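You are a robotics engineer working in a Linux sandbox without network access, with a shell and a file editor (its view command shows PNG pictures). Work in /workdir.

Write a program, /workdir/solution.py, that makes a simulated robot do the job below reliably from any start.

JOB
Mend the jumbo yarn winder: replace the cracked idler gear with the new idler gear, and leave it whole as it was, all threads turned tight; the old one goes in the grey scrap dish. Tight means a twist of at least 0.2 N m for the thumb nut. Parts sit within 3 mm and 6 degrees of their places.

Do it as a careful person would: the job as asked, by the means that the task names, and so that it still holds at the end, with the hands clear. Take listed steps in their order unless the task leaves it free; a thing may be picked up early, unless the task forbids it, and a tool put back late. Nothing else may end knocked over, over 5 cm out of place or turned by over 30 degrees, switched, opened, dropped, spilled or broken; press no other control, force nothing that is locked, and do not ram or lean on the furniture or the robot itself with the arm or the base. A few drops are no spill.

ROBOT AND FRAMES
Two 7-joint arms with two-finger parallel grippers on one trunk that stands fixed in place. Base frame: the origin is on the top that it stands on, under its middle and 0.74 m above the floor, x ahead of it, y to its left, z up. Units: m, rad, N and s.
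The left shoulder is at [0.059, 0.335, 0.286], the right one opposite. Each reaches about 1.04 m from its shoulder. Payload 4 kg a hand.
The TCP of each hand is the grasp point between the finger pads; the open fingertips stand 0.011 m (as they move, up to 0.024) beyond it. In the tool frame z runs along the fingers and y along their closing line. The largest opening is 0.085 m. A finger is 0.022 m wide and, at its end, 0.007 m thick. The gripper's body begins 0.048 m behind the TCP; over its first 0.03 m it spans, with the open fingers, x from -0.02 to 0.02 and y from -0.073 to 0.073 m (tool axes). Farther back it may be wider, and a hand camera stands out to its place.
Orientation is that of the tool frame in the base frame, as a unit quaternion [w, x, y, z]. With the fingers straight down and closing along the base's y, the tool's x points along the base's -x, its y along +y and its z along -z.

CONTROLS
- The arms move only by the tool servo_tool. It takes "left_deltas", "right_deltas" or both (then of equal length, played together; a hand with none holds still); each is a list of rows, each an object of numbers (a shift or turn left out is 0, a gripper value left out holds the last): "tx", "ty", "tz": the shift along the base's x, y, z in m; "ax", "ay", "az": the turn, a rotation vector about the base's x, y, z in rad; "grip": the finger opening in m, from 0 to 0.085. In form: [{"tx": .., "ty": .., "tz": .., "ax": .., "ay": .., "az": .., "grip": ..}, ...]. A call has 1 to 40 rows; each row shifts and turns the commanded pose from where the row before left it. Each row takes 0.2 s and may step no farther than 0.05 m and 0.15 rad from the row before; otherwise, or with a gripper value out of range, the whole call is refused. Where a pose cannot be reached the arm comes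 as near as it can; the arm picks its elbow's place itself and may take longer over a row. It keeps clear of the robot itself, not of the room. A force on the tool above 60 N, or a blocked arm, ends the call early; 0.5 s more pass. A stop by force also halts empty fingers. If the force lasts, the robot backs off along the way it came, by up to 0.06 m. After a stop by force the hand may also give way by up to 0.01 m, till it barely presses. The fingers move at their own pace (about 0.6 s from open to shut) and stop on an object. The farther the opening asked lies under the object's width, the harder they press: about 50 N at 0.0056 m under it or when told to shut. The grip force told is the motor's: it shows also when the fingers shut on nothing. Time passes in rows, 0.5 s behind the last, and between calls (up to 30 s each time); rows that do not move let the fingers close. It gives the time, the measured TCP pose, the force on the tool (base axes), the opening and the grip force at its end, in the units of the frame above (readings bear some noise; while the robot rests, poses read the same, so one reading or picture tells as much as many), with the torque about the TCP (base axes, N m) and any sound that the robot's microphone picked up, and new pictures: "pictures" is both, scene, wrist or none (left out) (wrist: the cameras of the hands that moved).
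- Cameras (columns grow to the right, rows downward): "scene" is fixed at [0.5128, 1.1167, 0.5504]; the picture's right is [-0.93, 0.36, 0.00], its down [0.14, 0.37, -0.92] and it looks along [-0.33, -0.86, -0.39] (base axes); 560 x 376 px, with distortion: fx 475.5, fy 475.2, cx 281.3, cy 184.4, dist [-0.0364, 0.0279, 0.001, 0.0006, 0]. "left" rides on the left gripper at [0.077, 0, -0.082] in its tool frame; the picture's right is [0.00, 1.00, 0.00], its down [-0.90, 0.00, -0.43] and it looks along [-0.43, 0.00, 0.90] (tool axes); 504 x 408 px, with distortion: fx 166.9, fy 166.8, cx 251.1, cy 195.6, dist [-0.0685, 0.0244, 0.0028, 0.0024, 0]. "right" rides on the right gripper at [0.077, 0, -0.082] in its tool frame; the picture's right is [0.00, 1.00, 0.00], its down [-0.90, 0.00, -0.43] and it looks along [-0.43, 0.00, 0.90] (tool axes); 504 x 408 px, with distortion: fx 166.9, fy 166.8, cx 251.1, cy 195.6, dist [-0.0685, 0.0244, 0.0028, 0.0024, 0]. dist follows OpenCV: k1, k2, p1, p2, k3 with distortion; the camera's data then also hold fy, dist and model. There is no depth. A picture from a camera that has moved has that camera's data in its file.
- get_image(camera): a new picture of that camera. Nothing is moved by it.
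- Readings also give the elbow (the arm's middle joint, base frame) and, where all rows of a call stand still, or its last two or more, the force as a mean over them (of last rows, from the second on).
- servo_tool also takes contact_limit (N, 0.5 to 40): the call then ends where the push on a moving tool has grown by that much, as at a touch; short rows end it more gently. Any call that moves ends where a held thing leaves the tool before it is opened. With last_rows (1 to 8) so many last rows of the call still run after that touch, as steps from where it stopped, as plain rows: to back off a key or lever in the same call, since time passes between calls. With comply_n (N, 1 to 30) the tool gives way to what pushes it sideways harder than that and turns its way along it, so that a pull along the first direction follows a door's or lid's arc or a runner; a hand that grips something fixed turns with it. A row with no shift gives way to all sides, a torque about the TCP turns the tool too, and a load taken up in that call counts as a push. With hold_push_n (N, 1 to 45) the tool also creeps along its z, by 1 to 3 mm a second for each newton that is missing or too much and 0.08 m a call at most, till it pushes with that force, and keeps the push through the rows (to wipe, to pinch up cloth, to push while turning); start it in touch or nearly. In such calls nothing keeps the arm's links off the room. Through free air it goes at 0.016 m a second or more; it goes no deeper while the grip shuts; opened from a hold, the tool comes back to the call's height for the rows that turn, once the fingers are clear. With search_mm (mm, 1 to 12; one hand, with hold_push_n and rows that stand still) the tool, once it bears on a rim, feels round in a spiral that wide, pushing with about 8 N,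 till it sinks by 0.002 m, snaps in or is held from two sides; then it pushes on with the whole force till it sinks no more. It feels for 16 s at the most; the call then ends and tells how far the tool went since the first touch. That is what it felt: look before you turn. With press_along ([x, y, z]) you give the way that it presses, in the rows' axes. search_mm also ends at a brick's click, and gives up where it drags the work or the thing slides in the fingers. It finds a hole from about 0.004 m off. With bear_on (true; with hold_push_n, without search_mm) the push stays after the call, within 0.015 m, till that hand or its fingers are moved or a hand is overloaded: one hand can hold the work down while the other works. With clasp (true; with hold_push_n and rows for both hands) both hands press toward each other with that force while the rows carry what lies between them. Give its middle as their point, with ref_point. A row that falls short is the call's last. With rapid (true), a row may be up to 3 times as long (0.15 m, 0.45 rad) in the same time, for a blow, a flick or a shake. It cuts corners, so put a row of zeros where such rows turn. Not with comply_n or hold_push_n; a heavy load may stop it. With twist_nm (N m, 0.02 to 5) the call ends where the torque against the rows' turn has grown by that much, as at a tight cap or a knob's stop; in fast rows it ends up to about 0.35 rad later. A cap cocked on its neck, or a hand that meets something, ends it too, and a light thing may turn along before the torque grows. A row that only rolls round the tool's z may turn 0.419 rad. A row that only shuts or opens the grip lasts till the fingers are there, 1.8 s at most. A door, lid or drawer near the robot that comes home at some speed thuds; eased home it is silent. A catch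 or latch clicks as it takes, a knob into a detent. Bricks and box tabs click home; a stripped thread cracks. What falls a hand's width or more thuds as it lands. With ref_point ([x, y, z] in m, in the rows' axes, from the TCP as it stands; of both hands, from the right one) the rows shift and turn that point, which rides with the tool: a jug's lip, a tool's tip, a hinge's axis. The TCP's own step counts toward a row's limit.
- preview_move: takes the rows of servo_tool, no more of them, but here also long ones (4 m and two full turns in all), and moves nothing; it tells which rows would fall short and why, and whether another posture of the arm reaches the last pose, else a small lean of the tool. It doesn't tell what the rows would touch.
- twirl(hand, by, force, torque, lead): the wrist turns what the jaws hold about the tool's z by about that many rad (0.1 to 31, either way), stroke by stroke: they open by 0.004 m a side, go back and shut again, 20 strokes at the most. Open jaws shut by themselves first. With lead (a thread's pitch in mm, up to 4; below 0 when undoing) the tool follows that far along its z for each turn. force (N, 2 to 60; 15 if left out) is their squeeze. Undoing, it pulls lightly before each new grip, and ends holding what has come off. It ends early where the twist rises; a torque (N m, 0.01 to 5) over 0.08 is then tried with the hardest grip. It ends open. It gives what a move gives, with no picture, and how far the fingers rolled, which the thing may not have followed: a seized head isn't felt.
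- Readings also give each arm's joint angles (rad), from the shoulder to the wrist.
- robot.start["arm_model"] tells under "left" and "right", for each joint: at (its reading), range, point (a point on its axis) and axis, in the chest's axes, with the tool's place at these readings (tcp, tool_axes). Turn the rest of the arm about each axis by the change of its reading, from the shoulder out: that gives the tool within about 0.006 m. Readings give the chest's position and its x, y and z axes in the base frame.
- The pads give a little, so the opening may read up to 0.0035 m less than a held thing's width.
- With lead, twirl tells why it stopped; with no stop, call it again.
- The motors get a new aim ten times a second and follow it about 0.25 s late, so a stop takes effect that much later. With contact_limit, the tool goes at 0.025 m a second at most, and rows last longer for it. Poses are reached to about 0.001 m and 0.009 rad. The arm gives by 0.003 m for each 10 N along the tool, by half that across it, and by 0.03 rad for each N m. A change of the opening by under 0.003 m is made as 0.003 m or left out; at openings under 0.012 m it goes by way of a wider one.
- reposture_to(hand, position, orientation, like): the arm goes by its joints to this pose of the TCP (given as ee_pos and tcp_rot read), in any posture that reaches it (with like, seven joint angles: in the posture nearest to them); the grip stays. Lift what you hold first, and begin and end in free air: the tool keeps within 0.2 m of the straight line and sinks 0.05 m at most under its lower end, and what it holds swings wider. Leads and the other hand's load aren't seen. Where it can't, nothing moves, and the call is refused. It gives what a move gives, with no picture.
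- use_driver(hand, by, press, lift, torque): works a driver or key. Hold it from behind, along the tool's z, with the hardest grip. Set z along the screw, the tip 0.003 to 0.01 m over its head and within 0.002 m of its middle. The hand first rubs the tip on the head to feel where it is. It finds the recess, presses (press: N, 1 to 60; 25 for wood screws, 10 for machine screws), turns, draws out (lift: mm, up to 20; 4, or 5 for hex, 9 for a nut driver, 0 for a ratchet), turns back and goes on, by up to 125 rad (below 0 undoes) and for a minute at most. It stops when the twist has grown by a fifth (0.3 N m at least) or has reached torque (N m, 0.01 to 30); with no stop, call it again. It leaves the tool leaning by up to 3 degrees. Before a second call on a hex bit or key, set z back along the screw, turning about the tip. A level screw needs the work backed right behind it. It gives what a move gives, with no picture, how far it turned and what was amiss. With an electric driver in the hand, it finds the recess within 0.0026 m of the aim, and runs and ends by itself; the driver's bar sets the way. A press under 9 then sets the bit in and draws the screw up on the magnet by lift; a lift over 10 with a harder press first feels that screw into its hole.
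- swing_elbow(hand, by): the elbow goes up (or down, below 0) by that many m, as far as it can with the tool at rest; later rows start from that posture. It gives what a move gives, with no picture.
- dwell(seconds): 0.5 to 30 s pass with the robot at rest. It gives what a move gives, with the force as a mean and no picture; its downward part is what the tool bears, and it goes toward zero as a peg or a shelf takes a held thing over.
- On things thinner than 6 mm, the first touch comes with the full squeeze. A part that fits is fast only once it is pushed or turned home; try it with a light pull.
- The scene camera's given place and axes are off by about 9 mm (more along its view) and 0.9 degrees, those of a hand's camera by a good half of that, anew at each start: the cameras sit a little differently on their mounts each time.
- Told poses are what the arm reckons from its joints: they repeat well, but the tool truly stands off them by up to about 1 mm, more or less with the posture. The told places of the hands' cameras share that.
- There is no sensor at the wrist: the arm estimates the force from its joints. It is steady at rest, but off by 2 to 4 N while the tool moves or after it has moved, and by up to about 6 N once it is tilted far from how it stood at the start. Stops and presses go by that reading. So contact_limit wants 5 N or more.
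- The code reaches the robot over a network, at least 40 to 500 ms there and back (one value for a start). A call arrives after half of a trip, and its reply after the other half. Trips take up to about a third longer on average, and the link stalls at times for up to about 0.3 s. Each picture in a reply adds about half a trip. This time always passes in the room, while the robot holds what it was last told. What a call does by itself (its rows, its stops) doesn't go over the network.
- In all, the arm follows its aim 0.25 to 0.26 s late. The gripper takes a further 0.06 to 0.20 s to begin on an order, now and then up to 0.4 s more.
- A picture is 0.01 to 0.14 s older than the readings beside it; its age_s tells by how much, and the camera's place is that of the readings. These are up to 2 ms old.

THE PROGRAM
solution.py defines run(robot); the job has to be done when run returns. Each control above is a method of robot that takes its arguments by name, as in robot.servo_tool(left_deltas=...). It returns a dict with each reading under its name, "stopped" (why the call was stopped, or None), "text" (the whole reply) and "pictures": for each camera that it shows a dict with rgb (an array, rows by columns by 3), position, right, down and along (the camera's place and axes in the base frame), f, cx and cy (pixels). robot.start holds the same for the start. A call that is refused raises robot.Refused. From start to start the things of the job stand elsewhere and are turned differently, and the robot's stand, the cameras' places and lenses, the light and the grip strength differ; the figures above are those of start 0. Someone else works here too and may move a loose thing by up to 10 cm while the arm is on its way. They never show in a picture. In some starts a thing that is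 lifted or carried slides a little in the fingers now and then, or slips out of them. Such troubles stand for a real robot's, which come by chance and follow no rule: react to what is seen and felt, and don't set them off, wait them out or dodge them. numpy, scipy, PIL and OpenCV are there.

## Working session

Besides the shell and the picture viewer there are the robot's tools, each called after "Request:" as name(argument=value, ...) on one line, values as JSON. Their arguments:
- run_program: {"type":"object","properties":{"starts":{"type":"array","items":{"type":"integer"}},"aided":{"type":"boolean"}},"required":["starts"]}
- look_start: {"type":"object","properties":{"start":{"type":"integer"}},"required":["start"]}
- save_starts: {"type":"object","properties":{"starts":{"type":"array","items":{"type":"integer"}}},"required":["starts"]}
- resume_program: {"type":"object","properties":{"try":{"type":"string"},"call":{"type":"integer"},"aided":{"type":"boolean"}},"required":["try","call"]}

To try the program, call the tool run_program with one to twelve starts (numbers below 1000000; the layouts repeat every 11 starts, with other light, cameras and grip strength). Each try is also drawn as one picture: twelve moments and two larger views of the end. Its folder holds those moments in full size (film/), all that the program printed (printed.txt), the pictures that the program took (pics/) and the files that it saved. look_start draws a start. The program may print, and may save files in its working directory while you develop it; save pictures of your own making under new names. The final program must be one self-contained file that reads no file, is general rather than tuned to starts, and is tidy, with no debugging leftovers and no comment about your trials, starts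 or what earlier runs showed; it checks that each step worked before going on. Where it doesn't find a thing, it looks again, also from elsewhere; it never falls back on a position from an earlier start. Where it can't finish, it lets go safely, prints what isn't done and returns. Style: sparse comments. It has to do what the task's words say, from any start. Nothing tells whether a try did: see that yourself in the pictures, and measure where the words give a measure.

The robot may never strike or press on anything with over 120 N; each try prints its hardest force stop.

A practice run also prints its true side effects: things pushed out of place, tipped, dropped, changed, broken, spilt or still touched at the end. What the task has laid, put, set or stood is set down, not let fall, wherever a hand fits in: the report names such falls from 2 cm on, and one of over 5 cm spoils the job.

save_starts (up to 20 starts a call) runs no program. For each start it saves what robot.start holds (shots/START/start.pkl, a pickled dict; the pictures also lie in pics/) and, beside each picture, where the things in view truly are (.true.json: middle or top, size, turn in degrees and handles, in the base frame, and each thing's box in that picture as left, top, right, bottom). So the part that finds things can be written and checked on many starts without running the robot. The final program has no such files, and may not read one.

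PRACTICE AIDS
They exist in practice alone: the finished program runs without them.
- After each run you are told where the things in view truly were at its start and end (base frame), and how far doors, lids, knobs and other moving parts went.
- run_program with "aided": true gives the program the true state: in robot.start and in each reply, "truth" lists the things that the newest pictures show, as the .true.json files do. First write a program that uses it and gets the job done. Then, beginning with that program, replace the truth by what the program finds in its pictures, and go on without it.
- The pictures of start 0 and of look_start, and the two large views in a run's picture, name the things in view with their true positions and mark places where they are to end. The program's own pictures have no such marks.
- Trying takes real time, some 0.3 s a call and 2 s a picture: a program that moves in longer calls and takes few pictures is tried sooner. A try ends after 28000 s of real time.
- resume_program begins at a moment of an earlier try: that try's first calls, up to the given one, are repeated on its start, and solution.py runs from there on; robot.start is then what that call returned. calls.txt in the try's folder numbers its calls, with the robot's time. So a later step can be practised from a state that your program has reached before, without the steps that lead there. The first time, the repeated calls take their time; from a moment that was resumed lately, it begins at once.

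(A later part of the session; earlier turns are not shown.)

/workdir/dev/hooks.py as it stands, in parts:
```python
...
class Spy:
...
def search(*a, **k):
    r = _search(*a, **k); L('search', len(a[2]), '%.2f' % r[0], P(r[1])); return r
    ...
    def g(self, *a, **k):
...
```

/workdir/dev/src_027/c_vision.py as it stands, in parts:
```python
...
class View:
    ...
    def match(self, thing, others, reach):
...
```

Request:
run_program(starts=[112,113,114,115,116,117,118,119,120,122], aided=true)

```text
start 112: the program ran to its end; ended at 1008 s after 417 calls; force stops 0; side effects: none; picture: runs/029_start112/film.png
truly, at the start (base frame, m): crank wheel middle [0.22, 0.45, 0.054], turned 90.0 degrees; idler gear middle [0.332, 0.287, 0.014], turned -119.0 degrees; gear bridge middle [0.22, 0.561, 0.055], turned 90.0 degrees; winding head middle [0.22, 0.584, 0.125], turned 108.0 degrees; axle cap middle [0.22, 0.45, 0.051], turned 90.0 degrees; thumb nut middle [0.27, 0.537, 0.068], turned 90.0 degrees; thumb nut middle [0.17, 0.537, 0.068], turned 90.0 degrees; cracked idler gear middle [0.218, 0.537, 0.035], turned 90.0 degrees; grey scrap dish top [0.202, 0.264, 0.003], turned 173.0 degrees
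truly, at the end (base frame, m): crank wheel middle [0.22, 0.45, 0.054], turned 89.0 degrees; idler gear middle [0.22, 0.537, 0.035], turned 146.0 degrees; gear bridge middle [0.22, 0.561, 0.055], turned 90.0 degrees; winding head middle [0.22, 0.584, 0.125], turned 109.0 degrees; axle cap middle [0.22, 0.45, 0.051], turned 90.0 degrees; thumb nut middle [0.27, 0.537, 0.068], turned -144.0 degrees; thumb nut middle [0.17, 0.537, 0.068], turned -113.0 degrees; cracked idler gear middle [0.203, 0.264, 0.018], turned 100.0 degrees; grey scrap dish top [0.202, 0.264, 0.003], turned 173.0 degrees; grey scrap dish middle [0.202, 0.264, 0.011], turned 173.0 degrees; winder leaflet middle [-0.139, 0.387, 0.133], turned 95.0 degrees
t 1008.3 looks 86

start 113: the program ran to its end; ended at 1334 s after 529 calls; force stops 0; side effects: none; picture: runs/029_start113/film.png
truly, at the start (base frame, m): crank wheel middle [0.47, 0.1, 0.054], turned 90.0 degrees; spindle gear middle [0.47, 0.233, 0.05], turned 108.0 degrees; idler gear middle [0.353, -0.029, 0.014], turned 66.0 degrees; gear bridge middle [0.47, 0.211, 0.055], turned 90.0 degrees; winding head middle [0.47, 0.234, 0.125], turned 108.0 degrees; axle cap middle [0.47, 0.1, 0.051], turned 90.0 degrees; thumb nut middle [0.52, 0.187, 0.068], turned 90.0 degrees; thumb nut middle [0.42, 0.187, 0.068], turned 90.0 degrees; cracked idler gear middle [0.468, 0.187, 0.035], turned 90.0 degrees; grey scrap dish top [0.47, -0.19, 0.003], turned 90.0 degrees; winder leaflet middle [0.159, -0.019, 0.133], turned 90.0 degrees; grey scrap dish middle [0.47, -0.19, 0.011], turned 90.0 degrees
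truly, at the end (base frame, m): crank wheel middle [0.47, 0.1, 0.054], turned 90.0 degrees; spindle gear middle [0.47, 0.233, 0.05], turned 108.0 degrees; idler gear middle [0.47, 0.187, 0.035], turned 63.0 degrees; gear bridge middle [0.47, 0.211, 0.055], turned 90.0 degrees; winding head middle [0.47, 0.234, 0.125], turned 108.0 degrees; axle cap middle [0.47, 0.1, 0.051], turned 90.0 degrees; thumb nut middle [0.52, 0.187, 0.068], turned 103.0 degrees; cracked idler gear middle [0.47, -0.187, 0.018], turned 71.0 degrees; grey scrap dish top [0.47, -0.19, 0.003], turned 90.0 degrees; grey scrap dish middle [0.47, -0.19, 0.011], turned 90.0 degrees; winder leaflet middle [0.159, -0.019, 0.133], turned 90.0 degrees; folded orange t-shirt middle [0.454, -0.493, 0.052], turned 90.0 degrees; folded orange t-shirt middle [0.452, -0.5, 0.031], turned 91.0 degrees; folded orange t-shirt middle [0.464, -0.494, 0.01], turned 89.0 degrees
t 1333.2 looks 128

start 114: the program ran to its end; ended at 594 s after 230 calls; force stops 0; side effects: none; picture: runs/029_start114/film.png
truly, at the start (base frame, m): crank wheel middle [0.22, 0.45, 0.054], turned 90.0 degrees; idler gear middle [0.352, 0.373, 0.014], turned 50.0 degrees; gear bridge middle [0.22, 0.561, 0.055], turned 90.0 degrees; winding head middle [0.22, 0.584, 0.125], turned 108.0 degrees; axle cap middle [0.22, 0.45, 0.051], turned 90.0 degrees; thumb nut middle [0.27, 0.537, 0.068], turned 90.0 degrees; thumb nut middle [0.17, 0.537, 0.068], turned 90.0 degrees; cracked idler gear middle [0.218, 0.537, 0.035], turned 90.0 degrees; grey scrap dish top [0.274, 0.214, 0.003], turned -145.0 degrees
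truly, at the end (base frame, m): crank wheel middle [0.22, 0.45, 0.054], turned 89.0 degrees; spindle gear middle [0.22, 0.583, 0.05], turned 108.0 degrees; idler gear middle [0.352, 0.373, 0.014], turned 50.0 degrees; gear bridge middle [0.248, 0.524, 0.046], turned 112.0 degrees; winding head middle [0.073, 0.583, 0.062], turned 127.0 degrees; axle cap middle [0.22, 0.45, 0.051], turned 90.0 degrees; thumb nut middle [0.225, 0.726, 0.008], turned 125.0 degrees; thumb nut middle [0.104, 0.719, 0.008], turned -144.0 degrees; cracked idler gear middle [0.218, 0.537, 0.035], turned 90.0 degrees; grey scrap dish top [0.274, 0.214, 0.003], turned -145.0 degrees; winder leaflet middle [-0.151, 0.438, 0.133], turned 99.0 degrees; grey scrap dish middle [0.274, 0.214, 0.011], turned -145.0 degrees
Stopped because the hand does not get at the cracked gear. Not done: stand up the gear bridge; put the cracked gear in the dish; put on the new gear; put back the gear bridge; put back a thumb nut; put back a thumb nut; tighten a thumb nut; tighten a thumb nut; put back the winding head; check the result
t 594.2 looks 52

start 115: the program ran to its end; ended at 1388 s after 483 calls; force stops 0; side effects: none; picture: runs/029_start115/film.png
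truly, at the start (base frame, m): crank wheel middle [0.47, 0.1, 0.054], turned 90.0 degrees; spindle gear middle [0.47, 0.233, 0.05], turned 108.0 degrees; idler gear middle [0.422, -0.06, 0.014], turned 81.0 degrees; gear bridge middle [0.47, 0.211, 0.055], turned 90.0 degrees; winding head middle [0.47, 0.234, 0.125], turned 108.0 degrees; axle cap middle [0.47, 0.1, 0.051], turned 90.0 degrees; thumb nut middle [0.52, 0.187, 0.068], turned 90.0 degrees; thumb nut middle [0.42, 0.187, 0.068], turned 90.0 degrees; cracked idler gear middle [0.468, 0.187, 0.035], turned 90.0 degrees; grey scrap dish top [0.47, -0.19, 0.003], turned 90.0 degrees; winder leaflet middle [0.199, -0.017, 0.133], turned 102.0 degrees; grey scrap dish middle [0.47, -0.19, 0.011], turned 90.0 degrees
truly, at the end (base frame, m): crank wheel middle [0.47, 0.1, 0.054], turned 90.0 degrees; idler gear middle [0.47, 0.186, 0.035], turned -76.0 degrees; gear bridge middle [0.47, 0.211, 0.055], turned 90.0 degrees; winding head middle [0.47, 0.234, 0.125], turned 107.0 degrees; axle cap middle [0.47, 0.1, 0.051], turned 90.0 degrees; thumb nut middle [0.52, 0.187, 0.068], turned -84.0 degrees; thumb nut middle [0.42, 0.187, 0.068], turned -108.0 degrees; cracked idler gear middle [0.469, -0.189, 0.018], turned 71.0 degrees; grey scrap dish top [0.47, -0.19, 0.003], turned 90.0 degrees; grey scrap dish middle [0.47, -0.19, 0.011], turned 90.0 degrees; winder leaflet middle [0.199, -0.017, 0.133], turned 102.0 degrees; folded orange t-shirt middle [0.454, -0.493, 0.052], turned 90.0 degrees; folded orange t-shirt middle [0.452, -0.5, 0.031], turned 91.0 degrees; folded orange t-shirt middle [0.464, -0.494, 0.01], turned 89.0 degrees
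t 1385.4 looks 112

start 116: the program ran to its end; ended at 1990 s after 756 calls; force stops 0; side effects: none; picture: runs/029_start116/film.png
truly, at the start (base frame, m): crank wheel middle [0.22, 0.45, 0.054], turned 90.0 degrees; spindle gear middle [0.22, 0.583, 0.05], turned 108.0 degrees; idler gear middle [0.306, 0.287, 0.014], turned 43.0 degrees; gear bridge middle [0.22, 0.561, 0.055], turned 90.0 degrees; winding head middle [0.22, 0.584, 0.125], turned 108.0 degrees; axle cap middle [0.22, 0.45, 0.051], turned 90.0 degrees; thumb nut middle [0.27, 0.537, 0.068], turned 90.0 degrees; thumb nut middle [0.17, 0.537, 0.068], turned 90.0 degrees; cracked idler gear middle [0.218, 0.537, 0.035], turned 90.0 degrees; grey scrap dish top [0.172, 0.227, 0.003], turned -93.0 degrees; folded orange t-shirt middle [0.204, -0.143, 0.052], turned 90.0 degrees
truly, at the end (base frame, m): crank wheel middle [0.22, 0.45, 0.054], turned 90.0 degrees; spindle gear middle [0.22, 0.583, 0.05], turned 108.0 degrees; idler gear middle [0.219, 0.536, 0.035], turned 174.0 degrees; gear bridge middle [0.22, 0.561, 0.055], turned 90.0 degrees; winding head middle [0.22, 0.584, 0.125], turned 108.0 degrees; axle cap middle [0.22, 0.45, 0.051], turned 90.0 degrees; thumb nut middle [0.27, 0.537, 0.068], turned 49.0 degrees; thumb nut middle [0.17, 0.537, 0.068], turned -44.0 degrees; cracked idler gear middle [0.173, 0.227, 0.018], turned -8.0 degrees; grey scrap dish top [0.172, 0.227, 0.003], turned -93.0 degrees; grey scrap dish middle [0.172, 0.227, 0.011], turned -93.0 degrees; winder leaflet middle [-0.157, 0.459, 0.133], turned 83.0 degrees; folded orange t-shirt middle [0.204, -0.143, 0.052], turned 90.0 degrees; folded orange t-shirt middle [0.202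, -0.15, 0.031], turned 91.0 degrees; folded orange t-shirt middle [0.214, -0.144, 0.01], turned 89.0 degrees
t 1988.8 looks 210

start 117: the program ran to its end; ended at 669 s after 256 calls; force stops 0; side effects: none; picture: runs/029_start117/film.png
truly, at the start (base frame, m): crank wheel middle [0.47, 0.1, 0.054], turned 90.0 degrees; spindle gear middle [0.47, 0.233, 0.05], turned 108.0 degrees; idler gear middle [0.493, -0.068, 0.014], turned 147.0 degrees; gear bridge middle [0.47, 0.211, 0.055], turned 90.0 degrees; winding head middle [0.47, 0.234, 0.125], turned 108.0 degrees; axle cap middle [0.47, 0.1, 0.051], turned 90.0 degrees; thumb nut middle [0.52, 0.187, 0.068], turned 90.0 degrees; thumb nut middle [0.42, 0.187, 0.068], turned 90.0 degrees; cracked idler gear middle [0.468, 0.187, 0.035], turned 90.0 degrees; grey scrap dish top [0.47, -0.19, 0.003], turned 90.0 degrees; winder leaflet middle [0.187, 0.025, 0.133], turned 98.0 degrees; grey scrap dish middle [0.47, -0.19, 0.011], turned 90.0 degrees
truly, at the end (base frame, m): crank wheel middle [0.47, 0.1, 0.054], turned 90.0 degrees; spindle gear middle [0.47, 0.233, 0.05], turned 108.0 degrees; idler gear middle [0.493, -0.068, 0.014], turned 147.0 degrees; gear bridge middle [0.502, 0.417, 0.005], turned 165.0 degrees; winding head middle [0.306, 0.331, 0.062], turned 111.0 degrees; axle cap middle [0.47, 0.1, 0.051], turned 90.0 degrees; thumb nut middle [0.356, 0.03, 0.008], turned 79.0 degrees; thumb nut middle [0.355, 0.225, 0.008], turned 90.0 degrees; cracked idler gear middle [0.314, 0.131, 0.019], turned 45.0 degrees; grey scrap dish top [0.47, -0.19, 0.003], turned 90.0 degrees; winder leaflet middle [0.187, 0.025, 0.133], turned 98.0 degrees; grey scrap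 dish middle [0.47, -0.19, 0.011], turned 90.0 degrees
Stopped because the hand does not get at the cracked gear. Not done: stand up the cracked gear; put the cracked gear in the dish; put on the new gear; put back the gear bridge; put back a thumb nut; put back a thumb nut; tighten a thumb nut; tighten a thumb nut; put back the winding head; check the result
t 668.9 looks 62

start 118: the program ran to its end; ended at 1314 s after 463 calls; force stops 0; side effects: none; picture: runs/029_start118/film.png
truly, at the start (base frame, m): crank wheel middle [0.22, 0.45, 0.054], turned 90.0 degrees; spindle gear middle [0.22, 0.583, 0.05], turned 108.0 degrees; idler gear middle [0.166, 0.276, 0.014], turned -75.0 degrees; gear bridge middle [0.22, 0.561, 0.055], turned 90.0 degrees; winding head middle [0.22, 0.584, 0.125], turned 108.0 degrees; axle cap middle [0.22, 0.45, 0.051], turned 90.0 degrees; thumb nut middle [0.27, 0.537, 0.068], turned 90.0 degrees; thumb nut middle [0.17, 0.537, 0.068], turned 90.0 degrees; cracked idler gear middle [0.218, 0.537, 0.035], turned 90.0 degrees; grey scrap dish top [0.22, 0.16, 0.003], turned 90.0 degrees
truly, at the end (base frame, m): crank wheel middle [0.22, 0.45, 0.054], turned 89.0 degrees; idler gear middle [0.22, 0.536, 0.035], turned -158.0 degrees; gear bridge middle [0.22, 0.561, 0.055], turned 90.0 degrees; winding head middle [0.22, 0.584, 0.125], turned 107.0 degrees; axle cap middle [0.22, 0.45, 0.051], turned 90.0 degrees; thumb nut middle [0.27, 0.537, 0.068], turned 179.0 degrees; thumb nut middle [0.17, 0.537, 0.068], turned -142.0 degrees; cracked idler gear middle [0.219, 0.162, 0.018], turned 21.0 degrees; grey scrap dish top [0.22, 0.16, 0.003], turned 90.0 degrees; grey scrap dish middle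 [0.22, 0.16, 0.011], turned 90.0 degrees; folded orange t-shirt middle [0.204, -0.143, 0.052], turned 90.0 degrees; folded orange t-shirt middle [0.202, -0.15, 0.031], turned 91.0 degrees; folded orange t-shirt middle [0.214, -0.144, 0.01], turned 89.0 degrees
t 1311.4 looks 101

start 119: the program ran to its end; ended at 1079 s after 441 calls; force stops 0; side effects: none; picture: runs/029_start119/film.png
truly, at the start (base frame, m): crank wheel middle [0.22, 0.45, 0.054], turned 90.0 degrees; idler gear middle [0.291, 0.29, 0.014], turned -136.0 degrees; gear bridge middle [0.22, 0.561, 0.055], turned 90.0 degrees; winding head middle [0.22, 0.584, 0.125], turned 108.0 degrees; axle cap middle [0.22, 0.45, 0.051], turned 90.0 degrees; thumb nut middle [0.27, 0.537, 0.068], turned 90.0 degrees; thumb nut middle [0.17, 0.537, 0.068], turned 90.0 degrees; cracked idler gear middle [0.218, 0.537, 0.035], turned 90.0 degrees; grey scrap dish top [0.22, 0.16, 0.003], turned 90.0 degrees; folded orange t-shirt middle [0.204, -0.143, 0.052], turned 90.0 degrees
truly, at the end (base frame, m): crank wheel middle [0.22, 0.45, 0.054], turned 90.0 degrees; idler gear middle [0.22, 0.537, 0.035], turned 146.0 degrees; gear bridge middle [0.22, 0.561, 0.055], turned 90.0 degrees; winding head middle [0.22, 0.584, 0.125], turned 105.0 degrees; axle cap middle [0.22, 0.45, 0.051], turned 90.0 degrees; thumb nut middle [0.27, 0.537, 0.068], turned 132.0 degrees; thumb nut middle [0.17, 0.537, 0.068], turned 28.0 degrees; cracked idler gear middle [0.219, 0.161, 0.018], turned 76.0 degrees; grey scrap dish top [0.22, 0.16, 0.003], turned 90.0 degrees; grey scrap dish middle [0.22, 0.16, 0.011], turned 90.0 degrees; folded orange t-shirt middle [0.204, -0.143, 0.052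], turned 90.0 degrees; folded orange t-shirt middle [0.202, -0.15, 0.031], turned 91.0 degrees; folded orange t-shirt middle [0.214, -0.144, 0.01], turned 89.0 degrees; winder leaflet middle [-0.155, 0.395, 0.133], turned 97.0 degrees
t 1078.7 looks 98

start 120: the program ran to its end; ended at 496 s after 172 calls; force stops 0; side effects: none; picture: runs/029_start120/film.png
truly, at the start (base frame, m): crank wheel middle [0.47, 0.1, 0.054], turned 90.0 degrees; spindle gear middle [0.47, 0.233, 0.05], turned 108.0 degrees; idler gear middle [0.363, -0.069, 0.014], turned -135.0 degrees; gear bridge middle [0.47, 0.211, 0.055], turned 90.0 degrees; winding head middle [0.47, 0.234, 0.125], turned 108.0 degrees; axle cap middle [0.47, 0.1, 0.051], turned 90.0 degrees; thumb nut middle [0.52, 0.187, 0.068], turned 90.0 degrees; thumb nut middle [0.42, 0.187, 0.068], turned 90.0 degrees; cracked idler gear middle [0.468, 0.187, 0.035], turned 90.0 degrees; grey scrap dish top [0.47, -0.19, 0.003], turned 90.0 degrees; grey scrap dish middle [0.47, -0.19, 0.011], turned 90.0 degrees; winder leaflet middle [0.177, -0.051, 0.133], turned 85.0 degrees
truly, at the end (base frame, m): crank wheel middle [0.47, 0.1, 0.054], turned 90.0 degrees; spindle gear middle [0.47, 0.233, 0.05], turned 108.0 degrees; idler gear middle [0.363, -0.069, 0.014], turned -135.0 degrees; gear bridge middle [0.47, 0.211, 0.055], turned 90.0 degrees; winding head middle [0.314, 0.199, 0.038], turned -159.0 degrees; axle cap middle [0.47, 0.1, 0.051], turned 90.0 degrees; thumb nut middle [0.52, 0.187, 0.068], turned 90.0 degrees; thumb nut middle [0.42, 0.187, 0.068], turned 90.0 degrees; cracked idler gear middle [0.468, 0.187, 0.035], turned 90.0 degrees; grey scrap dish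 top [0.47, -0.19, 0.003], turned 90.0 degrees; winder leaflet middle [0.177, -0.051, 0.133], turned 85.0 degrees
Stopped because the hand does not get at the winding head. Not done: stand up the winding head; measure the winder; take off a thumb nut; take off a thumb nut; take off the gear bridge; put the cracked gear in the dish; put on the new gear; put back the gear bridge; put back a thumb nut; put back a thumb nut; tighten a thumb nut; tighten a thumb nut; put back the winding head; check the result
t 490.6 looks 73

start 122: the program ran to its end; ended at 606 s after 238 calls; force stops 0; side effects: none; picture: runs/029_start122/film.png
truly, at the start (base frame, m): crank wheel middle [0.198, -0.368, 0.054], turned -45.0 degrees; spindle gear middle [0.292, -0.462, 0.05], turned -27.0 degrees; idler gear middle [0.43, -0.353, 0.014], turned 147.0 degrees; gear bridge middle [0.277, -0.446, 0.055], turned -45.0 degrees; winding head middle [0.293, -0.462, 0.125], turned -27.0 degrees; axle cap middle [0.198, -0.368, 0.051], turned -45.0 degrees; thumb nut middle [0.224, -0.464, 0.068], turned -45.0 degrees; thumb nut middle [0.295, -0.393, 0.068], turned -45.0 degrees; cracked idler gear middle [0.261, -0.428, 0.035], turned -45.0 degrees; grey scrap dish top [0.11, -0.169, 0.003], turned 128.0 degrees; winder leaflet middle [0.379, 0.018, 0.133], turned -38.0 degrees
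truly, at the end (base frame, m): crank wheel middle [0.198, -0.367, 0.054], turned -43.0 degrees; spindle gear middle [0.292, -0.462, 0.05], turned -27.0 degrees; idler gear middle [0.43, -0.353, 0.014], turned 147.0 degrees; gear bridge middle [0.567, -0.301, 0.005], turned -41.0 degrees; winding head middle [0.319, -0.223, 0.062], turned -55.0 degrees; axle cap middle [0.198, -0.368, 0.051], turned -45.0 degrees; thumb nut middle [0.341, -0.344, 0.008], turned 62.0 degrees; thumb nut middle [0.443, -0.263, 0.008], turned -67.0 degrees; cracked idler gear middle [0.371, -0.603, 0.014], turned 61.0 degrees
Stopped because the cracked gear does not come off. Not done: set down what the hand holds; put the cracked gear in the dish; put on the new gear; put back the gear bridge; put back a thumb nut; put back a thumb nut; tighten a thumb nut; tighten a thumb nut; put back the winding head; check the result
t 606.0 looks 48
```

```bash
cd /workdir && cat > dev/rec2.py <<'E'
import sys,re
# compact story of the recoveries
for d in [a for a in sys.argv[1:] if a[0]!='-']:
    out=[]; quiet=0; last=None; k=0
    for l in open(d+'/log.txt'):
        m=re.match(r'\s*([\d.]+) (c\d+) +(.*)',l)
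        if not m: continue
        c,t=m[2],m[3]; s=None
        if t.startswith('# DROP'): s='\n  %s DROP %s z%s'%(c,t.split(' from')[0][7:],t.split('(')[1].split()[2])
        elif t.startswith('# any_pose'):
            sc=float(re.search(r'\] (-?\d\.\d\d) \[',t)[1]); last=(sc,re.sub(r'.*?\] -?\d\.\d\d (\[.*?\]) tilt (\d+) ?(TRUE d=(\[.*\]) y\S+ (t\d+))?.*',r'\1 t\2 err\4 true-\5',t))
        elif t.startswith('< locate'): s='found %.2f %s'%(last[0],re.sub(r' +',' ',last[1]))
        elif t.startswith('# plan'): s=t[2:].replace('lean ','L').replace('pitch ','P').replace('width ','W').replace('land ','>').replace(' strain 0.0','')
        elif t.startswith('# slid'): s='slid'
        elif t.startswith(('> make_way','> hunt')): s=t[2:28]
        elif t.startswith('!!'):
            if not quiet: s=c+t
        elif t.startswith('. ') and 'left the' in t: s='\n  %s SLIP %s'%(c,re.search(r'\(.*?\)',t)[0])
        elif t.startswith('. ') and ('out of reach' in t or 'crack' in t or 'short' in t): s=c+' SHORT'
        elif t.startswith(('> insert','> start_thread')): k=0
        elif t.startswith('> aim_at_seat'):
            k+=1
            if k>1: s='retry'
        quiet=t.startswith('!!')
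        if s: out.append(s)
    print('==',d[5:],' | '.join(out))
E
python3 dev/rec2.py runs/029_start*; cat > dev/tight.py <<'E'
import sys,re
for d in sys.argv[1:]:
    ls=[l for l in open(d+'/log.txt') if re.search(r'c\d+ +\. ',l)]; o=[]
    for i,l in enumerate(ls):
        if '. twirl' in l:
            tz=lambda l:float(re.search(r'Tz (\S+)',l)[1])
            o.append('%s%.1f g%s %.2f'%('H' if 'twist' in l else '-',float(re.search(r'rolled: ([\d.]+)',l)[1]),re.search(r' g(\d+)',ls[i+3])[1],tz(ls[i+3])-tz(ls[i+4])))
    if o: print(d[5:],o)
E
python3 dev/tight.py runs/029_start*
```

```text
== 029_start112 
  c145 DROP gear bridge z79.9 | c147!! park Anew() | found 0.88 [0.3368 0.4712 0.0187] t21 err[ 0.7 0.1 -0.2] true-t20 | plan L24 P4 W30 >3 | c343!! confirm Anew() | found 0.90 [0.0177 0.5663 0.0425] t11 err[-5.7 -0.8 -2. ] true-t0 | plan L15 P15 W29 >0 | plan L40 P40 W32 >0 | c378!! fetch Anew()
== 029_start113 
  c21 DROP winding head z88.4 | c23!! park Anew() | found 0.96 [0.2924 0.2988 0.0384] t100 err[ 0.8 -0.6 -1.1] true-t99 | plan L15 P115 W29 >90 strain 1.7 | c54!! park Anew() | found 0.93 [0.5099 0.4202 0.0382] t100 err[ 0.2 -0.6 -1.4] true-t99 | plan L45 P55 W32 >0 | c86!! confirm Anew() | found 0.99 [0.5231 0.397 0.0416] t1 err[ 0. -0.2 -2.3] true-t0 | slid | 
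  c252 DROP new gear z61.3 | c254!! insert Anew() | found 1.01 [0.3715 0.1156 0.0194] t21 err[-0.2 -0.3 -0. ] true-t21 | plan L10 P18 W58 >3 | retry | 
  c327 DROP thumb nut z72.3 | c329!! start_thread Anew() | found 1.01 [0.3388 0.1993 0.0086] t174 err[-16.4 43.3 1. ] true-t0 | plan L35 P140 W27 >100 | c359!! park Anew() | found 1.09 [ 0.3772 -0.0827 0.009 ] t20 err[-0.9 0.2 0.5] true-t0 | plan L5 P15 W27 >0 | slid
== 029_start114 
  c145 DROP gear bridge z90.6 | c147!! park Anew() | found 0.28 [0.3161 0.894 0.0232] t74 err[ 68. 370.5 -15.8] true-t24 | c198!! plan_rescue Hemmed('the hand does not get at the gear bridge') | make_way gear bridge  | c228!! pick Hemmed('the hand does not get at the cracked gear')
== 029_start115 slid | 
  c144 SLIP (528.4 297.3 115.5 y-89.8 t0.3) | c144!! gets_to Anew() | found 0.70 [0.5369 0.2525 0.0297] t23 err[ 1.1 0.4 -0.3] true-t23 | plan L15 P8 W30 >3 | 
  c225 DROP new gear z28.3 | c227!! insert Anew() | found 1.03 [ 0.4101 -0.0473 0.01 ] t0 err[ 1.2 -0.4 0.9] true-t0 | slid | c255!! aim_at_seat Anew() | slid | slid | c287!! aim_at_seat Anew() | slid | c317!! confirm Anew() | found 0.98 [0.3409 0.2031 0.008 ] t5 err[ 0.9 -0.1 -0.5] true-t0
== 029_start116 
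  c130 DROP thumb nut z60.1 | c132!! park Anew() | found 0.96 [0.2286 0.7254 0.0139] t172 err[-0.5 0.1 6.3] true-t0 | plan L40 P132 W27 >100 | slid | c162!! park Anew() | found 0.95 [0.3026 0.7477 0.014 ] t90 err[74. 22.5 5.8] true-t0 | plan L35 P55 W27 >6 | c193!! park Anew() | found 1.06 [0.2755 0.7847 0.0082] t1 err[46.6 59.6 -0.3] true-t0 | 
  c233 DROP cracked gear z45.1 | c235!! scrap Anew() | found 0.99 [0.3234 0.4008 0.0175] t22 err[ 107.1 -136.1 -12.9] true-t0 | plan L15 P7 W58 >6 | c265!! park Anew() | found 0.94 [0.1842 0.8013 0.0104] t0 err[-33.9 264.3 -19.7] true-t0 | 
  c309 DROP new gear z78.4 | c311!! insert Anew() | found 1.10 [0.2473 0.5063 0.0508] t18 err[-59.5 218.1 41.5] true-t0 | plan L5 P18 W58 >9 strain 0.1 | c343!! park Anew() | found 1.05 [0.1852 0.8064 0.0102] t1 err[-120.6 519.4 1.1] true-t0 | c392!! confirm Anew() | found 0.89 [0.2761 0.7846 0.0142] t174 err[47. 59.5 6.6] true-t0 | plan L45 P129 W27 >95 | plan L40 P134 W27 >100 | c430!! park Anew() | found 0.97 [0.1973 0.779 0.0138] t89 err[-32. 54.3 5.9] true-t0 | plan L40 P49 W27 >15 | c460!! park Anew() | found 1.02 [0.1977 0.7765 0.0086] t10 err[-31.2 51.3 0.1] true-t0 | c527!! confirm Anew() | found 0.83 [0.0796 0.6322 0.004 ] t36 err[-22.8 -22. -65.2] true-t0 | c544!! plan_rescue Hemmed('the hand does not get at the thumb nut') | make_way thumb nut  | plan L0 P36 W27 >0 | c576!! confirm Anew() | found 1.11 [0.0752 0.5796 0.0084] t171 err[ 0.2 -5.7 -5.2] true-t145 | plan L30 P141 W27 >105 | plan L40 P132 W27 >95 | slid | c611!! park Anew() | found 1.12 [0.0787 0.8089 0.0084] t176 err[ 0.5 -0.2 0.9] true-t180 | plan L40 P136 W27 >105 | c642!! park Anew() | found 0.98 [0.0726 0.7847 0.0083] t3 err[-0.7 0.7 -0.1] true-t0
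== 029_start117 
  c144 DROP gear bridge z90.9 | c146!! park Anew() | found 0.74 [0.5371 0.2376 0.0261] t16 err[0.1 0.4 0.9] true-t16 | plan L6 P15 W30 >3 | 
  c194 DROP cracked gear z60.4 | c196!! scrap Anew() | found 0.92 [0.3105 0.134 0.0209] t125 err[-0.4 0.2 -0.7] true-t123 | c213!! plan_rescue Hemmed('the hand does not get at the cracked gear') | make_way cracked gear  | 
  c221 DROP thumb nut z51.8 | c223!! park Anew() | found 1.01 [0.3609 0.1334 0.0084] t7 err[-0. -0.8 -0. ] true-t0 | c240!! plan_rescue Hemmed('the hand does not get at the cracked gear') | make_way cracked gear  | c254!! plan_rescue Hemmed('the hand does not get at the cracked gear') | make_way cracked gear  | c254!! make_way Hemmed('the hand does not get at the cracked gear')
== 029_start118 
  c80 DROP thumb nut z80.2 | c82!! park Anew() | found 0.76 [0.2568 0.5371 0.0736] t149 err[1.1 0.3 4.9] true-t6 | plan L31 P120 W27 >90 | slid | c112!! park Anew() | found 0.92 [0.0697 0.8181 0.0076] t2 err[-0.1 -1. -0.9] true-t0 | 
  c206 DROP cracked gear z78.8 | c208!! scrap Anew() | found 0.83 [0.3321 0.4806 0.0107] t0 err[ 2.2 -0.3 1.6] true-t0 | c254!! confirm Anew() | found 0.91 [0.2393 0.3138 0.011 ] t1 err[ 0.5 -0.2 1.8] true-t0 | c280!! fetch Anew()
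== 029_start119 
  c130 DROP thumb nut z90.3 | c132!! park Anew() | found 0.83 [0.2569 0.5897 0.03 ] t46 err[ 0.9 -0.5 0.5] true-t45 | plan L21 P42 W27 >12 | c162!! park Anew() | found 0.90 [0.2521 0.7555 0.0079] t5 err[ 0.1 0.3 -0.5] true-t0 | 
  c188 DROP gear bridge z90.0 | c190!! park Anew() | found 0.76 [0.2966 0.6001 0.0225] t17 err[ 0.4 0.4 -0.5] true-t16 | plan L10 P7 W30 >3 | slid | c279!! aim_at_seat Anew() | 
  c280 SLIP (315.5 705.7 54.6 y-168.5 t0.0) | c280!! gets_to Anew() | found 0.90 [0.3148 0.6724 0.0078] t3 err[ 0.9 0.3 -0.6] true-t0
== 029_start120 
  c21 DROP winding head z91.6 | c23!! park Anew() | found 0.91 [0.2176 0.2657 0.0397] t100 err[-0.7 -0.2 0.2] true-t99 | plan L45 P55 W32 >0 | slid | c79!! confirm Anew() | found 0.80 [0.5324 0.4042 0.0431] t23 err[ 2.9 -10.1 -3.2] true-t0 | plan L20 P5 W29 >0 | c135!! confirm Anew() | found 0.94 [0.3492 0.1308 0.0389] t99 err[ 0.6 1.1 -0.4] true-t99 | plan L40 P59 W32 >3 | c154!! confirm Anew() | found 0.97 [0.3015 0.2126 0.04 ] t103 err[ 0.2 0.7 -0.2] true-t101 | c171!! plan_rescue Hemmed('the hand does not get at the winding head') | make_way winding head  | c171!! make_way Hemmed('the hand does not get at the winding head')
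== 029_start122 
  c21 DROP winding head z90.7 | c23!! park Anew() | found 0.91 [ 0.4317 -0.425 0.0435] t45 err[-0.4 -1.1 -0.9] true-t44 | plan L25 P20 W29 >0 | slid | 
  c196 DROP cracked gear z89.8 | c198!! scrap Anew() | found 0.70 [ 0.2641 -0.3876 0.0487] t137 err[-1.8 -0.3 0.2] true-t136 | plan L22 P158 W58 >105 | plan L51 P172 W58 >170 | c229!! pick Failed('the cracked gear does not come off') | slid | c236!! park Anew()
029_start112 ['H2.8 g39 0.22', 'H2.6 g39 0.37']
029_start113 ['H6.3 g37 0.23', 'H2.5 g38 0.24']
029_start115 ['H2.6 g46 0.38', 'H4.1 g46 0.15', 'H0.0 g46 0.22']
029_start116 ['H2.6 g42 0.15', 'H2.6 g42 0.31']
029_start118 ['H6.7 g45 0.19', 'H2.5 g45 0.29']
029_start119 ['H2.7 g51 0.18', 'H2.6 g51 0.21']
```

```bash
cd /workdir && cat dev/loc.py; grep -E "any_pose|!! confirm|fit thumb" runs/029_start116/log.txt | grep -E "c1[34][0-9] |c39[0-9]|c40|c41|c52|c53|c54|c57" | sed -E 's/ +/ /g; s/,v[0-9]+,v[0-9]+,v[0-9]+//' | awk '/any_pose/{ if ($0 ~ / 0\.[0-5][0-9] \[/ || $0 ~ /-0\.[0-9][0-9] \[/) next} {print}' | cut -c1-175; grep -B3 "!! confirm" runs/029_start115/log.txt runs/029_start118/log.txt runs/029_start112/log.txt runs/029_start113/log.txt | grep "fit " | sed -E 's/ +/ /g' | cut -c10-190
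```

```text
from vz import *
def loc(run,n0,name,spot=None,show=None,top=6,span=0.3):
    V=[lv(run,n) for n in range(n0,n0+4)]; part=PARTS[name]; others=V[0].things
    for v in V: v.single_out(part.paint,others)
    c=np.mean([v.camera()[:3,3] for v in V],0)
    sp=[np.array(spot)] if spot is not None else [s for s in patches(V,'new',min(part.radius,0.05),np.arange(0.01,0.11,0.015),c,span)][:top]
    res=[]
    for s in sp:
        sc,T=any_pose(part,V,s,others); m=apply(T,(part.shape.corners.max(0)+part.shape.corners.min(0))/2); x=true_of(V[0],NAMES.get(name,name),m) or dict(centre=np.zeros(3),tilt=-1)
        print(run,n0,s.round(3),'%.2f (like %.2f)'%(sc,likeness(part.at(T),V,others)),'tilt %.0f true %d'%(np.degrees(tilt_of(T)),x['tilt']),'d',((m-x['centre'])*1e3).round(1)); res.append((sc,T))
    T=max(res,key=lambda r:r[0])[1]
    if show is not None: show+=[overlay(v,[part.at(T)],others,around=int(22+part.size*500),sc=150/int(22+part.size*500),label=v.name) for v in V]
 340.8 c141 # any_pose thumb nut [v18] [0.0828 0.635 0.01 ] 0.98 [0.0815 0.6325 0.0086] tilt 156 TRUE d=[-20.2 -21.7 -60.1] y-120 t0
 340.8 c141 # any_pose thumb nut [v18] [-0.1572 0.671 0.085 ] -1.23 [-0.1681 0.6748 0.0712] tilt 130 TRUE d=[-270.4 20.9 2.5] y-120 t0
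 340.8 c141 # any_pose thumb nut [v18] [-0.1612 0.807 0.1 ] -1.92 [-0.1668 0.8076 0.1031] tilt 121 TRUE d=[-268.6 154. 34.4] y-120 t0
 340.8 c141 # any_pose thumb nut [v18] [0.2308 0.723 0.01 ] 1.04 [0.229 0.726 0.012] tilt 167 TRUE d=[-0.2 0.7 4.4] y126 t0
 373.0 c149 # any_pose thumb nut [v22] [0.229 0.726 0.012] 0.96 [0.2286 0.7254 0.0139] tilt 172 TRUE d=[-0.5 0.1 6.3] y126 t0
1034.0 c392 fit thumb nut [v110] (228.8 725.6 -0.0 y-99.5 t0.0) -> (229.5 724.9 -0.0 y-99.5 t0.0) share 0.09 TRUE d=[ 0.5 -0.1 -0. ] y126 t0 
1034.0 c392 !! confirm Anew()
1055.6 c401 # any_pose thumb nut [v111] [0.0807 0.6334 0.01 ] 1.03 [0.0795 0.6316 0.0072] tilt 167 TRUE d=[-22.7 -22.5 -61.4] y-120 t0
1055.6 c401 # any_pose thumb nut [v111] [0.2767 0.7814 0.01 ] 1.04 [0.2773 0.7844 0.0132] tilt 175 TRUE d=[48.1 59.3 5.7] y126 t0
1055.6 c401 # any_pose thumb nut [v111] [-0.0153 0.8814 0.1 ] -1.93 [-0.0255 0.8879 0.0953] tilt 136 TRUE d=[-127.9 234.2 26.4] y-120 t0
1083.7 c409 # any_pose thumb nut [v115] [0.2773 0.7844 0.0132] 0.89 [0.2761 0.7846 0.0142] tilt 174 TRUE d=[47. 59.5 6.6] y126 t0
1100.1 c412 fit thumb nut [v119] (276.8 784.1 22.6 y42.8 t6.0) -> (276.2 784.5 22.6 y43.1 t6.0) share 1.00 TRUE d=[46.4 59.8 6.6] y126 t0 
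1124.2 c419 fit thumb nut [v120] (276.2 784.5 22.6 y43.1 t6.0) -> (275.8 784.7 22.6 y43.1 t6.0) share 0.64 TRUE d=[46.1 60. 6.6] y126 t0 
1393.3 c527 fit thumb nut [v145] (275.6 784.7 -0.2 y4.7 t0.0) -> (275.7 784.4 -0.2 y4.7 t0.0) share 0.10 TRUE d=[46.7 59.4 -0.2] y126 t0 
1393.3 c527 !! confirm Anew()
1412.0 c536 # any_pose thumb nut [v146] [0.0838 0.6366 0.01 ] 1.05 [0.0807 0.6316 0.0069] tilt 167 TRUE d=[-21.4 -22.6 -61.7] y-120 t0
1412.0 c536 # any_pose thumb nut [v146] [-0.0242 0.6486 0.025 ] 0.60 [-0.0393 0.6494 0.0151] tilt 120 TRUE d=[-141.6 -4.6 -53.5] y-120 t0
1412.0 c536 # any_pose thumb nut [v146] [0.2758 0.7846 0.05 ] -1.34 [0.2836 0.7925 0.0409] tilt 86 TRUE d=[54.2 67.8 33. ] y126 t0
1441.9 c544 # any_pose thumb nut [v150] [0.0807 0.6316 0.0069] 0.83 [0.0796 0.6322 0.004 ] tilt 36 TRUE d=[-22.8 -22. -65.2] y-120 t0
1512.0 c574 fit thumb nut [v161] (75.2 584.9 0.0 y-69.4 t0.0) -> (73.6 585.3 -0.0 y-70.1 t0.0) share 0.71 TRUE d=[-1.4 0.3 -6. ] y-49 t145 
1518.6 c576 fit thumb nut [v162] (73.6 585.3 -0.0 y42.4 t0.0) -> (73.5 578.4 -0.1 y42.1 t0.0) share 0.83 TRUE d=[-1.5 -6.6 -6.1] y-49 t145 
1518.6 c576 !! confirm Anew()
start115/log.txt- 901.0 c317 fit thumb nut [v84] (355.4 150.5 0.0 y-134.6 t0.0) -> (356.4 148.7 0.0 y-134.7 t0.0) share 0.18 TRUE d=[ 16.4 -54.3 0. ] y107 t0 
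start118/log.txt- 709.9 c254 fit new gear [v59] (165.3 276.2 0.0 y146.7 t0.0) -> (165.4 276.9 0.0 y144.2 t0.0) share 0.10 TRUE d=[-73.9 -36.9 1. ] y-75 t0 
start112/log.txt- 843.2 c343 fit winding head [v57] (73.1 581.5 -0.2 y128.3 t0.0) -> (74.7 579.9 -0.2 y130.0 t0.0) share 0.15 TRUE d=[55. 16.7 -0.7] y131 t0 
start113/log.txt- 249.4 c86 fit winding head [v30] (519.2 404.9 0.0 y87.8 t0.0) -> (521.6 393.7 0.0 y76.5 t0.0) share 1.00 TRUE d=[-0.1 -0.3 -0.5] y74 t0 
```

```bash
cd /workdir && for s in 112 115 118; do grep -E "# OFF|> attempt" runs/029_start$s/log.txt | grep -B1 -E "OFF.*\[ *-?[0-9]{2}\.|OFF.* -?[0-9]{2}\.[0-9]? " | sed -E 's/ +/ /g' | cut -c1-110 | tail -4; done; echo; awk '$2>="c5" ' runs/029_start120/log.txt | grep -E " \. |# plan|# OFF|fit winding|!!" | grep -E " c(5[0-9]|6[0-9]|7[0-9]|9[6-9]|1[0-9][0-9]) " | grep -v "servo [0-9]*  .*w85" | sed -E 's/ F \[.*Tz \S+//; s/ +/ /g; s/q \[.*ez\S+//; s/; the comm.*//; s/ \(left hand\)//; s/the force on the tool/F/' | cut -c1-150 | head -70
```

```text
 326.8 c136 > attempt put_aside gear bridge 
 338.3 c139 # OFF winding head [-53.4 -18.3 0.6] tool [18.3 53.4 -1. ] tilt 0 believed 0 v20
 881.9 c308 > attempt screw_on thumb nut 
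 901.0 c317 # OFF thumb nut [-15.4 52.5 -0. ] tool [ 26.4 -48. -0.1] tilt 0 believed 0 v84
 675.0 c241 > attempt fit_gear 
 709.9 c254 # OFF new gear [74. 37.6 -1. ] tool [ 39.3 -71.8 -13.9] tilt 0 believed 0 v59

 192.0 c64 # plan lean 45 pitch 55 width 32 land 0 strain 0.0
 204.9 c65 . servo 17 (242.2 297.1 101.3 y51.5 t44.9) w46.5 g0  
 204.9 c66 fit winding head [v28] (191.0 233.0 50.8 y-130.1 t80.1) -> (193.4 232.9 50.5 y-129.3 t80.1) share 0.85 TRUE d=[ 1. 0.2 -0.1] y-179 t99 
 205.8 c67 . servo 1 (243.9 298.0 75.8 y51.9 t45.1) w46.5 g0  
 208.4 c68 . servo 10 {'contact_limit': 8} (243.2 297.2 36.0 y52.3 t44.9) w46.5 g0  
 210.0 c69 . servo 1 (243.4 297.3 36.2 y52.4 t45.0) w32.5 g37  
 210.0 c70 fit winding head [v29] (193.2 232.9 50.6 y-129.3 t80.2) -> (193.6 233.3 50.1 y-129.3 t80.2) share 0.35 TRUE d=[ 0.2 1.6 -0.4] y177 t99 
 211.5 c71 . servo 4 {'contact_limit': 20} (243.2 297.9 46.0 y52.4 t44.9) w32.5 g37  
 221.2 c72 . servo 40 (526.4 417.5 97.5 y-71.2 t50.3) w32.5 g37  
 222.5 c73 . servo 4 (525.4 417.9 102.4 y-81.7 t55.0) w32.5 g37  
 222.5 c74 fit winding head [v30] (524.2 417.8 19.9 y-77.2 t0.2) -> (524.2 418.0 19.6 y-77.2 t0.2) share 0.24 TRUE d=[0.3 1.1 0.1] y-69 t3 
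 222.5 c74 fit winding head [v30] (520.7 429.1 21.6 y-77.2 t5.9) -> (520.5 428.9 20.6 y-77.2 t5.8) share 0.75 TRUE d=[-2.5 5.7 0.7] y-69 t3 
 223.6 c75 . servo 1 (528.0 416.7 101.7 y-81.6 t61.0) w32.5 g37  
 226.4 c76 . servo 14 {'contact_limit': 6} (528.2 415.6 84.5 y-81.7 t61.0) w32.5 g36  stopped in row 11: F changed by as much as was asked
 227.3 c77 . servo 1 (528.2 415.7 84.4 y-81.7 t61.0) w44.5 g0  
 229.5 c78 . servo 8 (527.7 415.9 150.5 y-81.6 t61.0) w44.5 g0  
 229.5 c79 # OFF winding head [ 6.1 -11.8 0.5] tool [ 6.6 -4.4 10.7] tilt 0 believed 0 v31
 229.5 c79 fit winding head [v31] (524.6 417.8 0.0 y-77.3 t0.0) -> (529.3 407.2 0.0 y-70.7 t0.0) share 0.92 TRUE d=[-1.3 1.2 -0.5] y-69 t0 
 229.5 c79 !! confirm Anew()
 229.5 c79 !! park Anew()
 229.5 c79 !! put_aside Anew()
```

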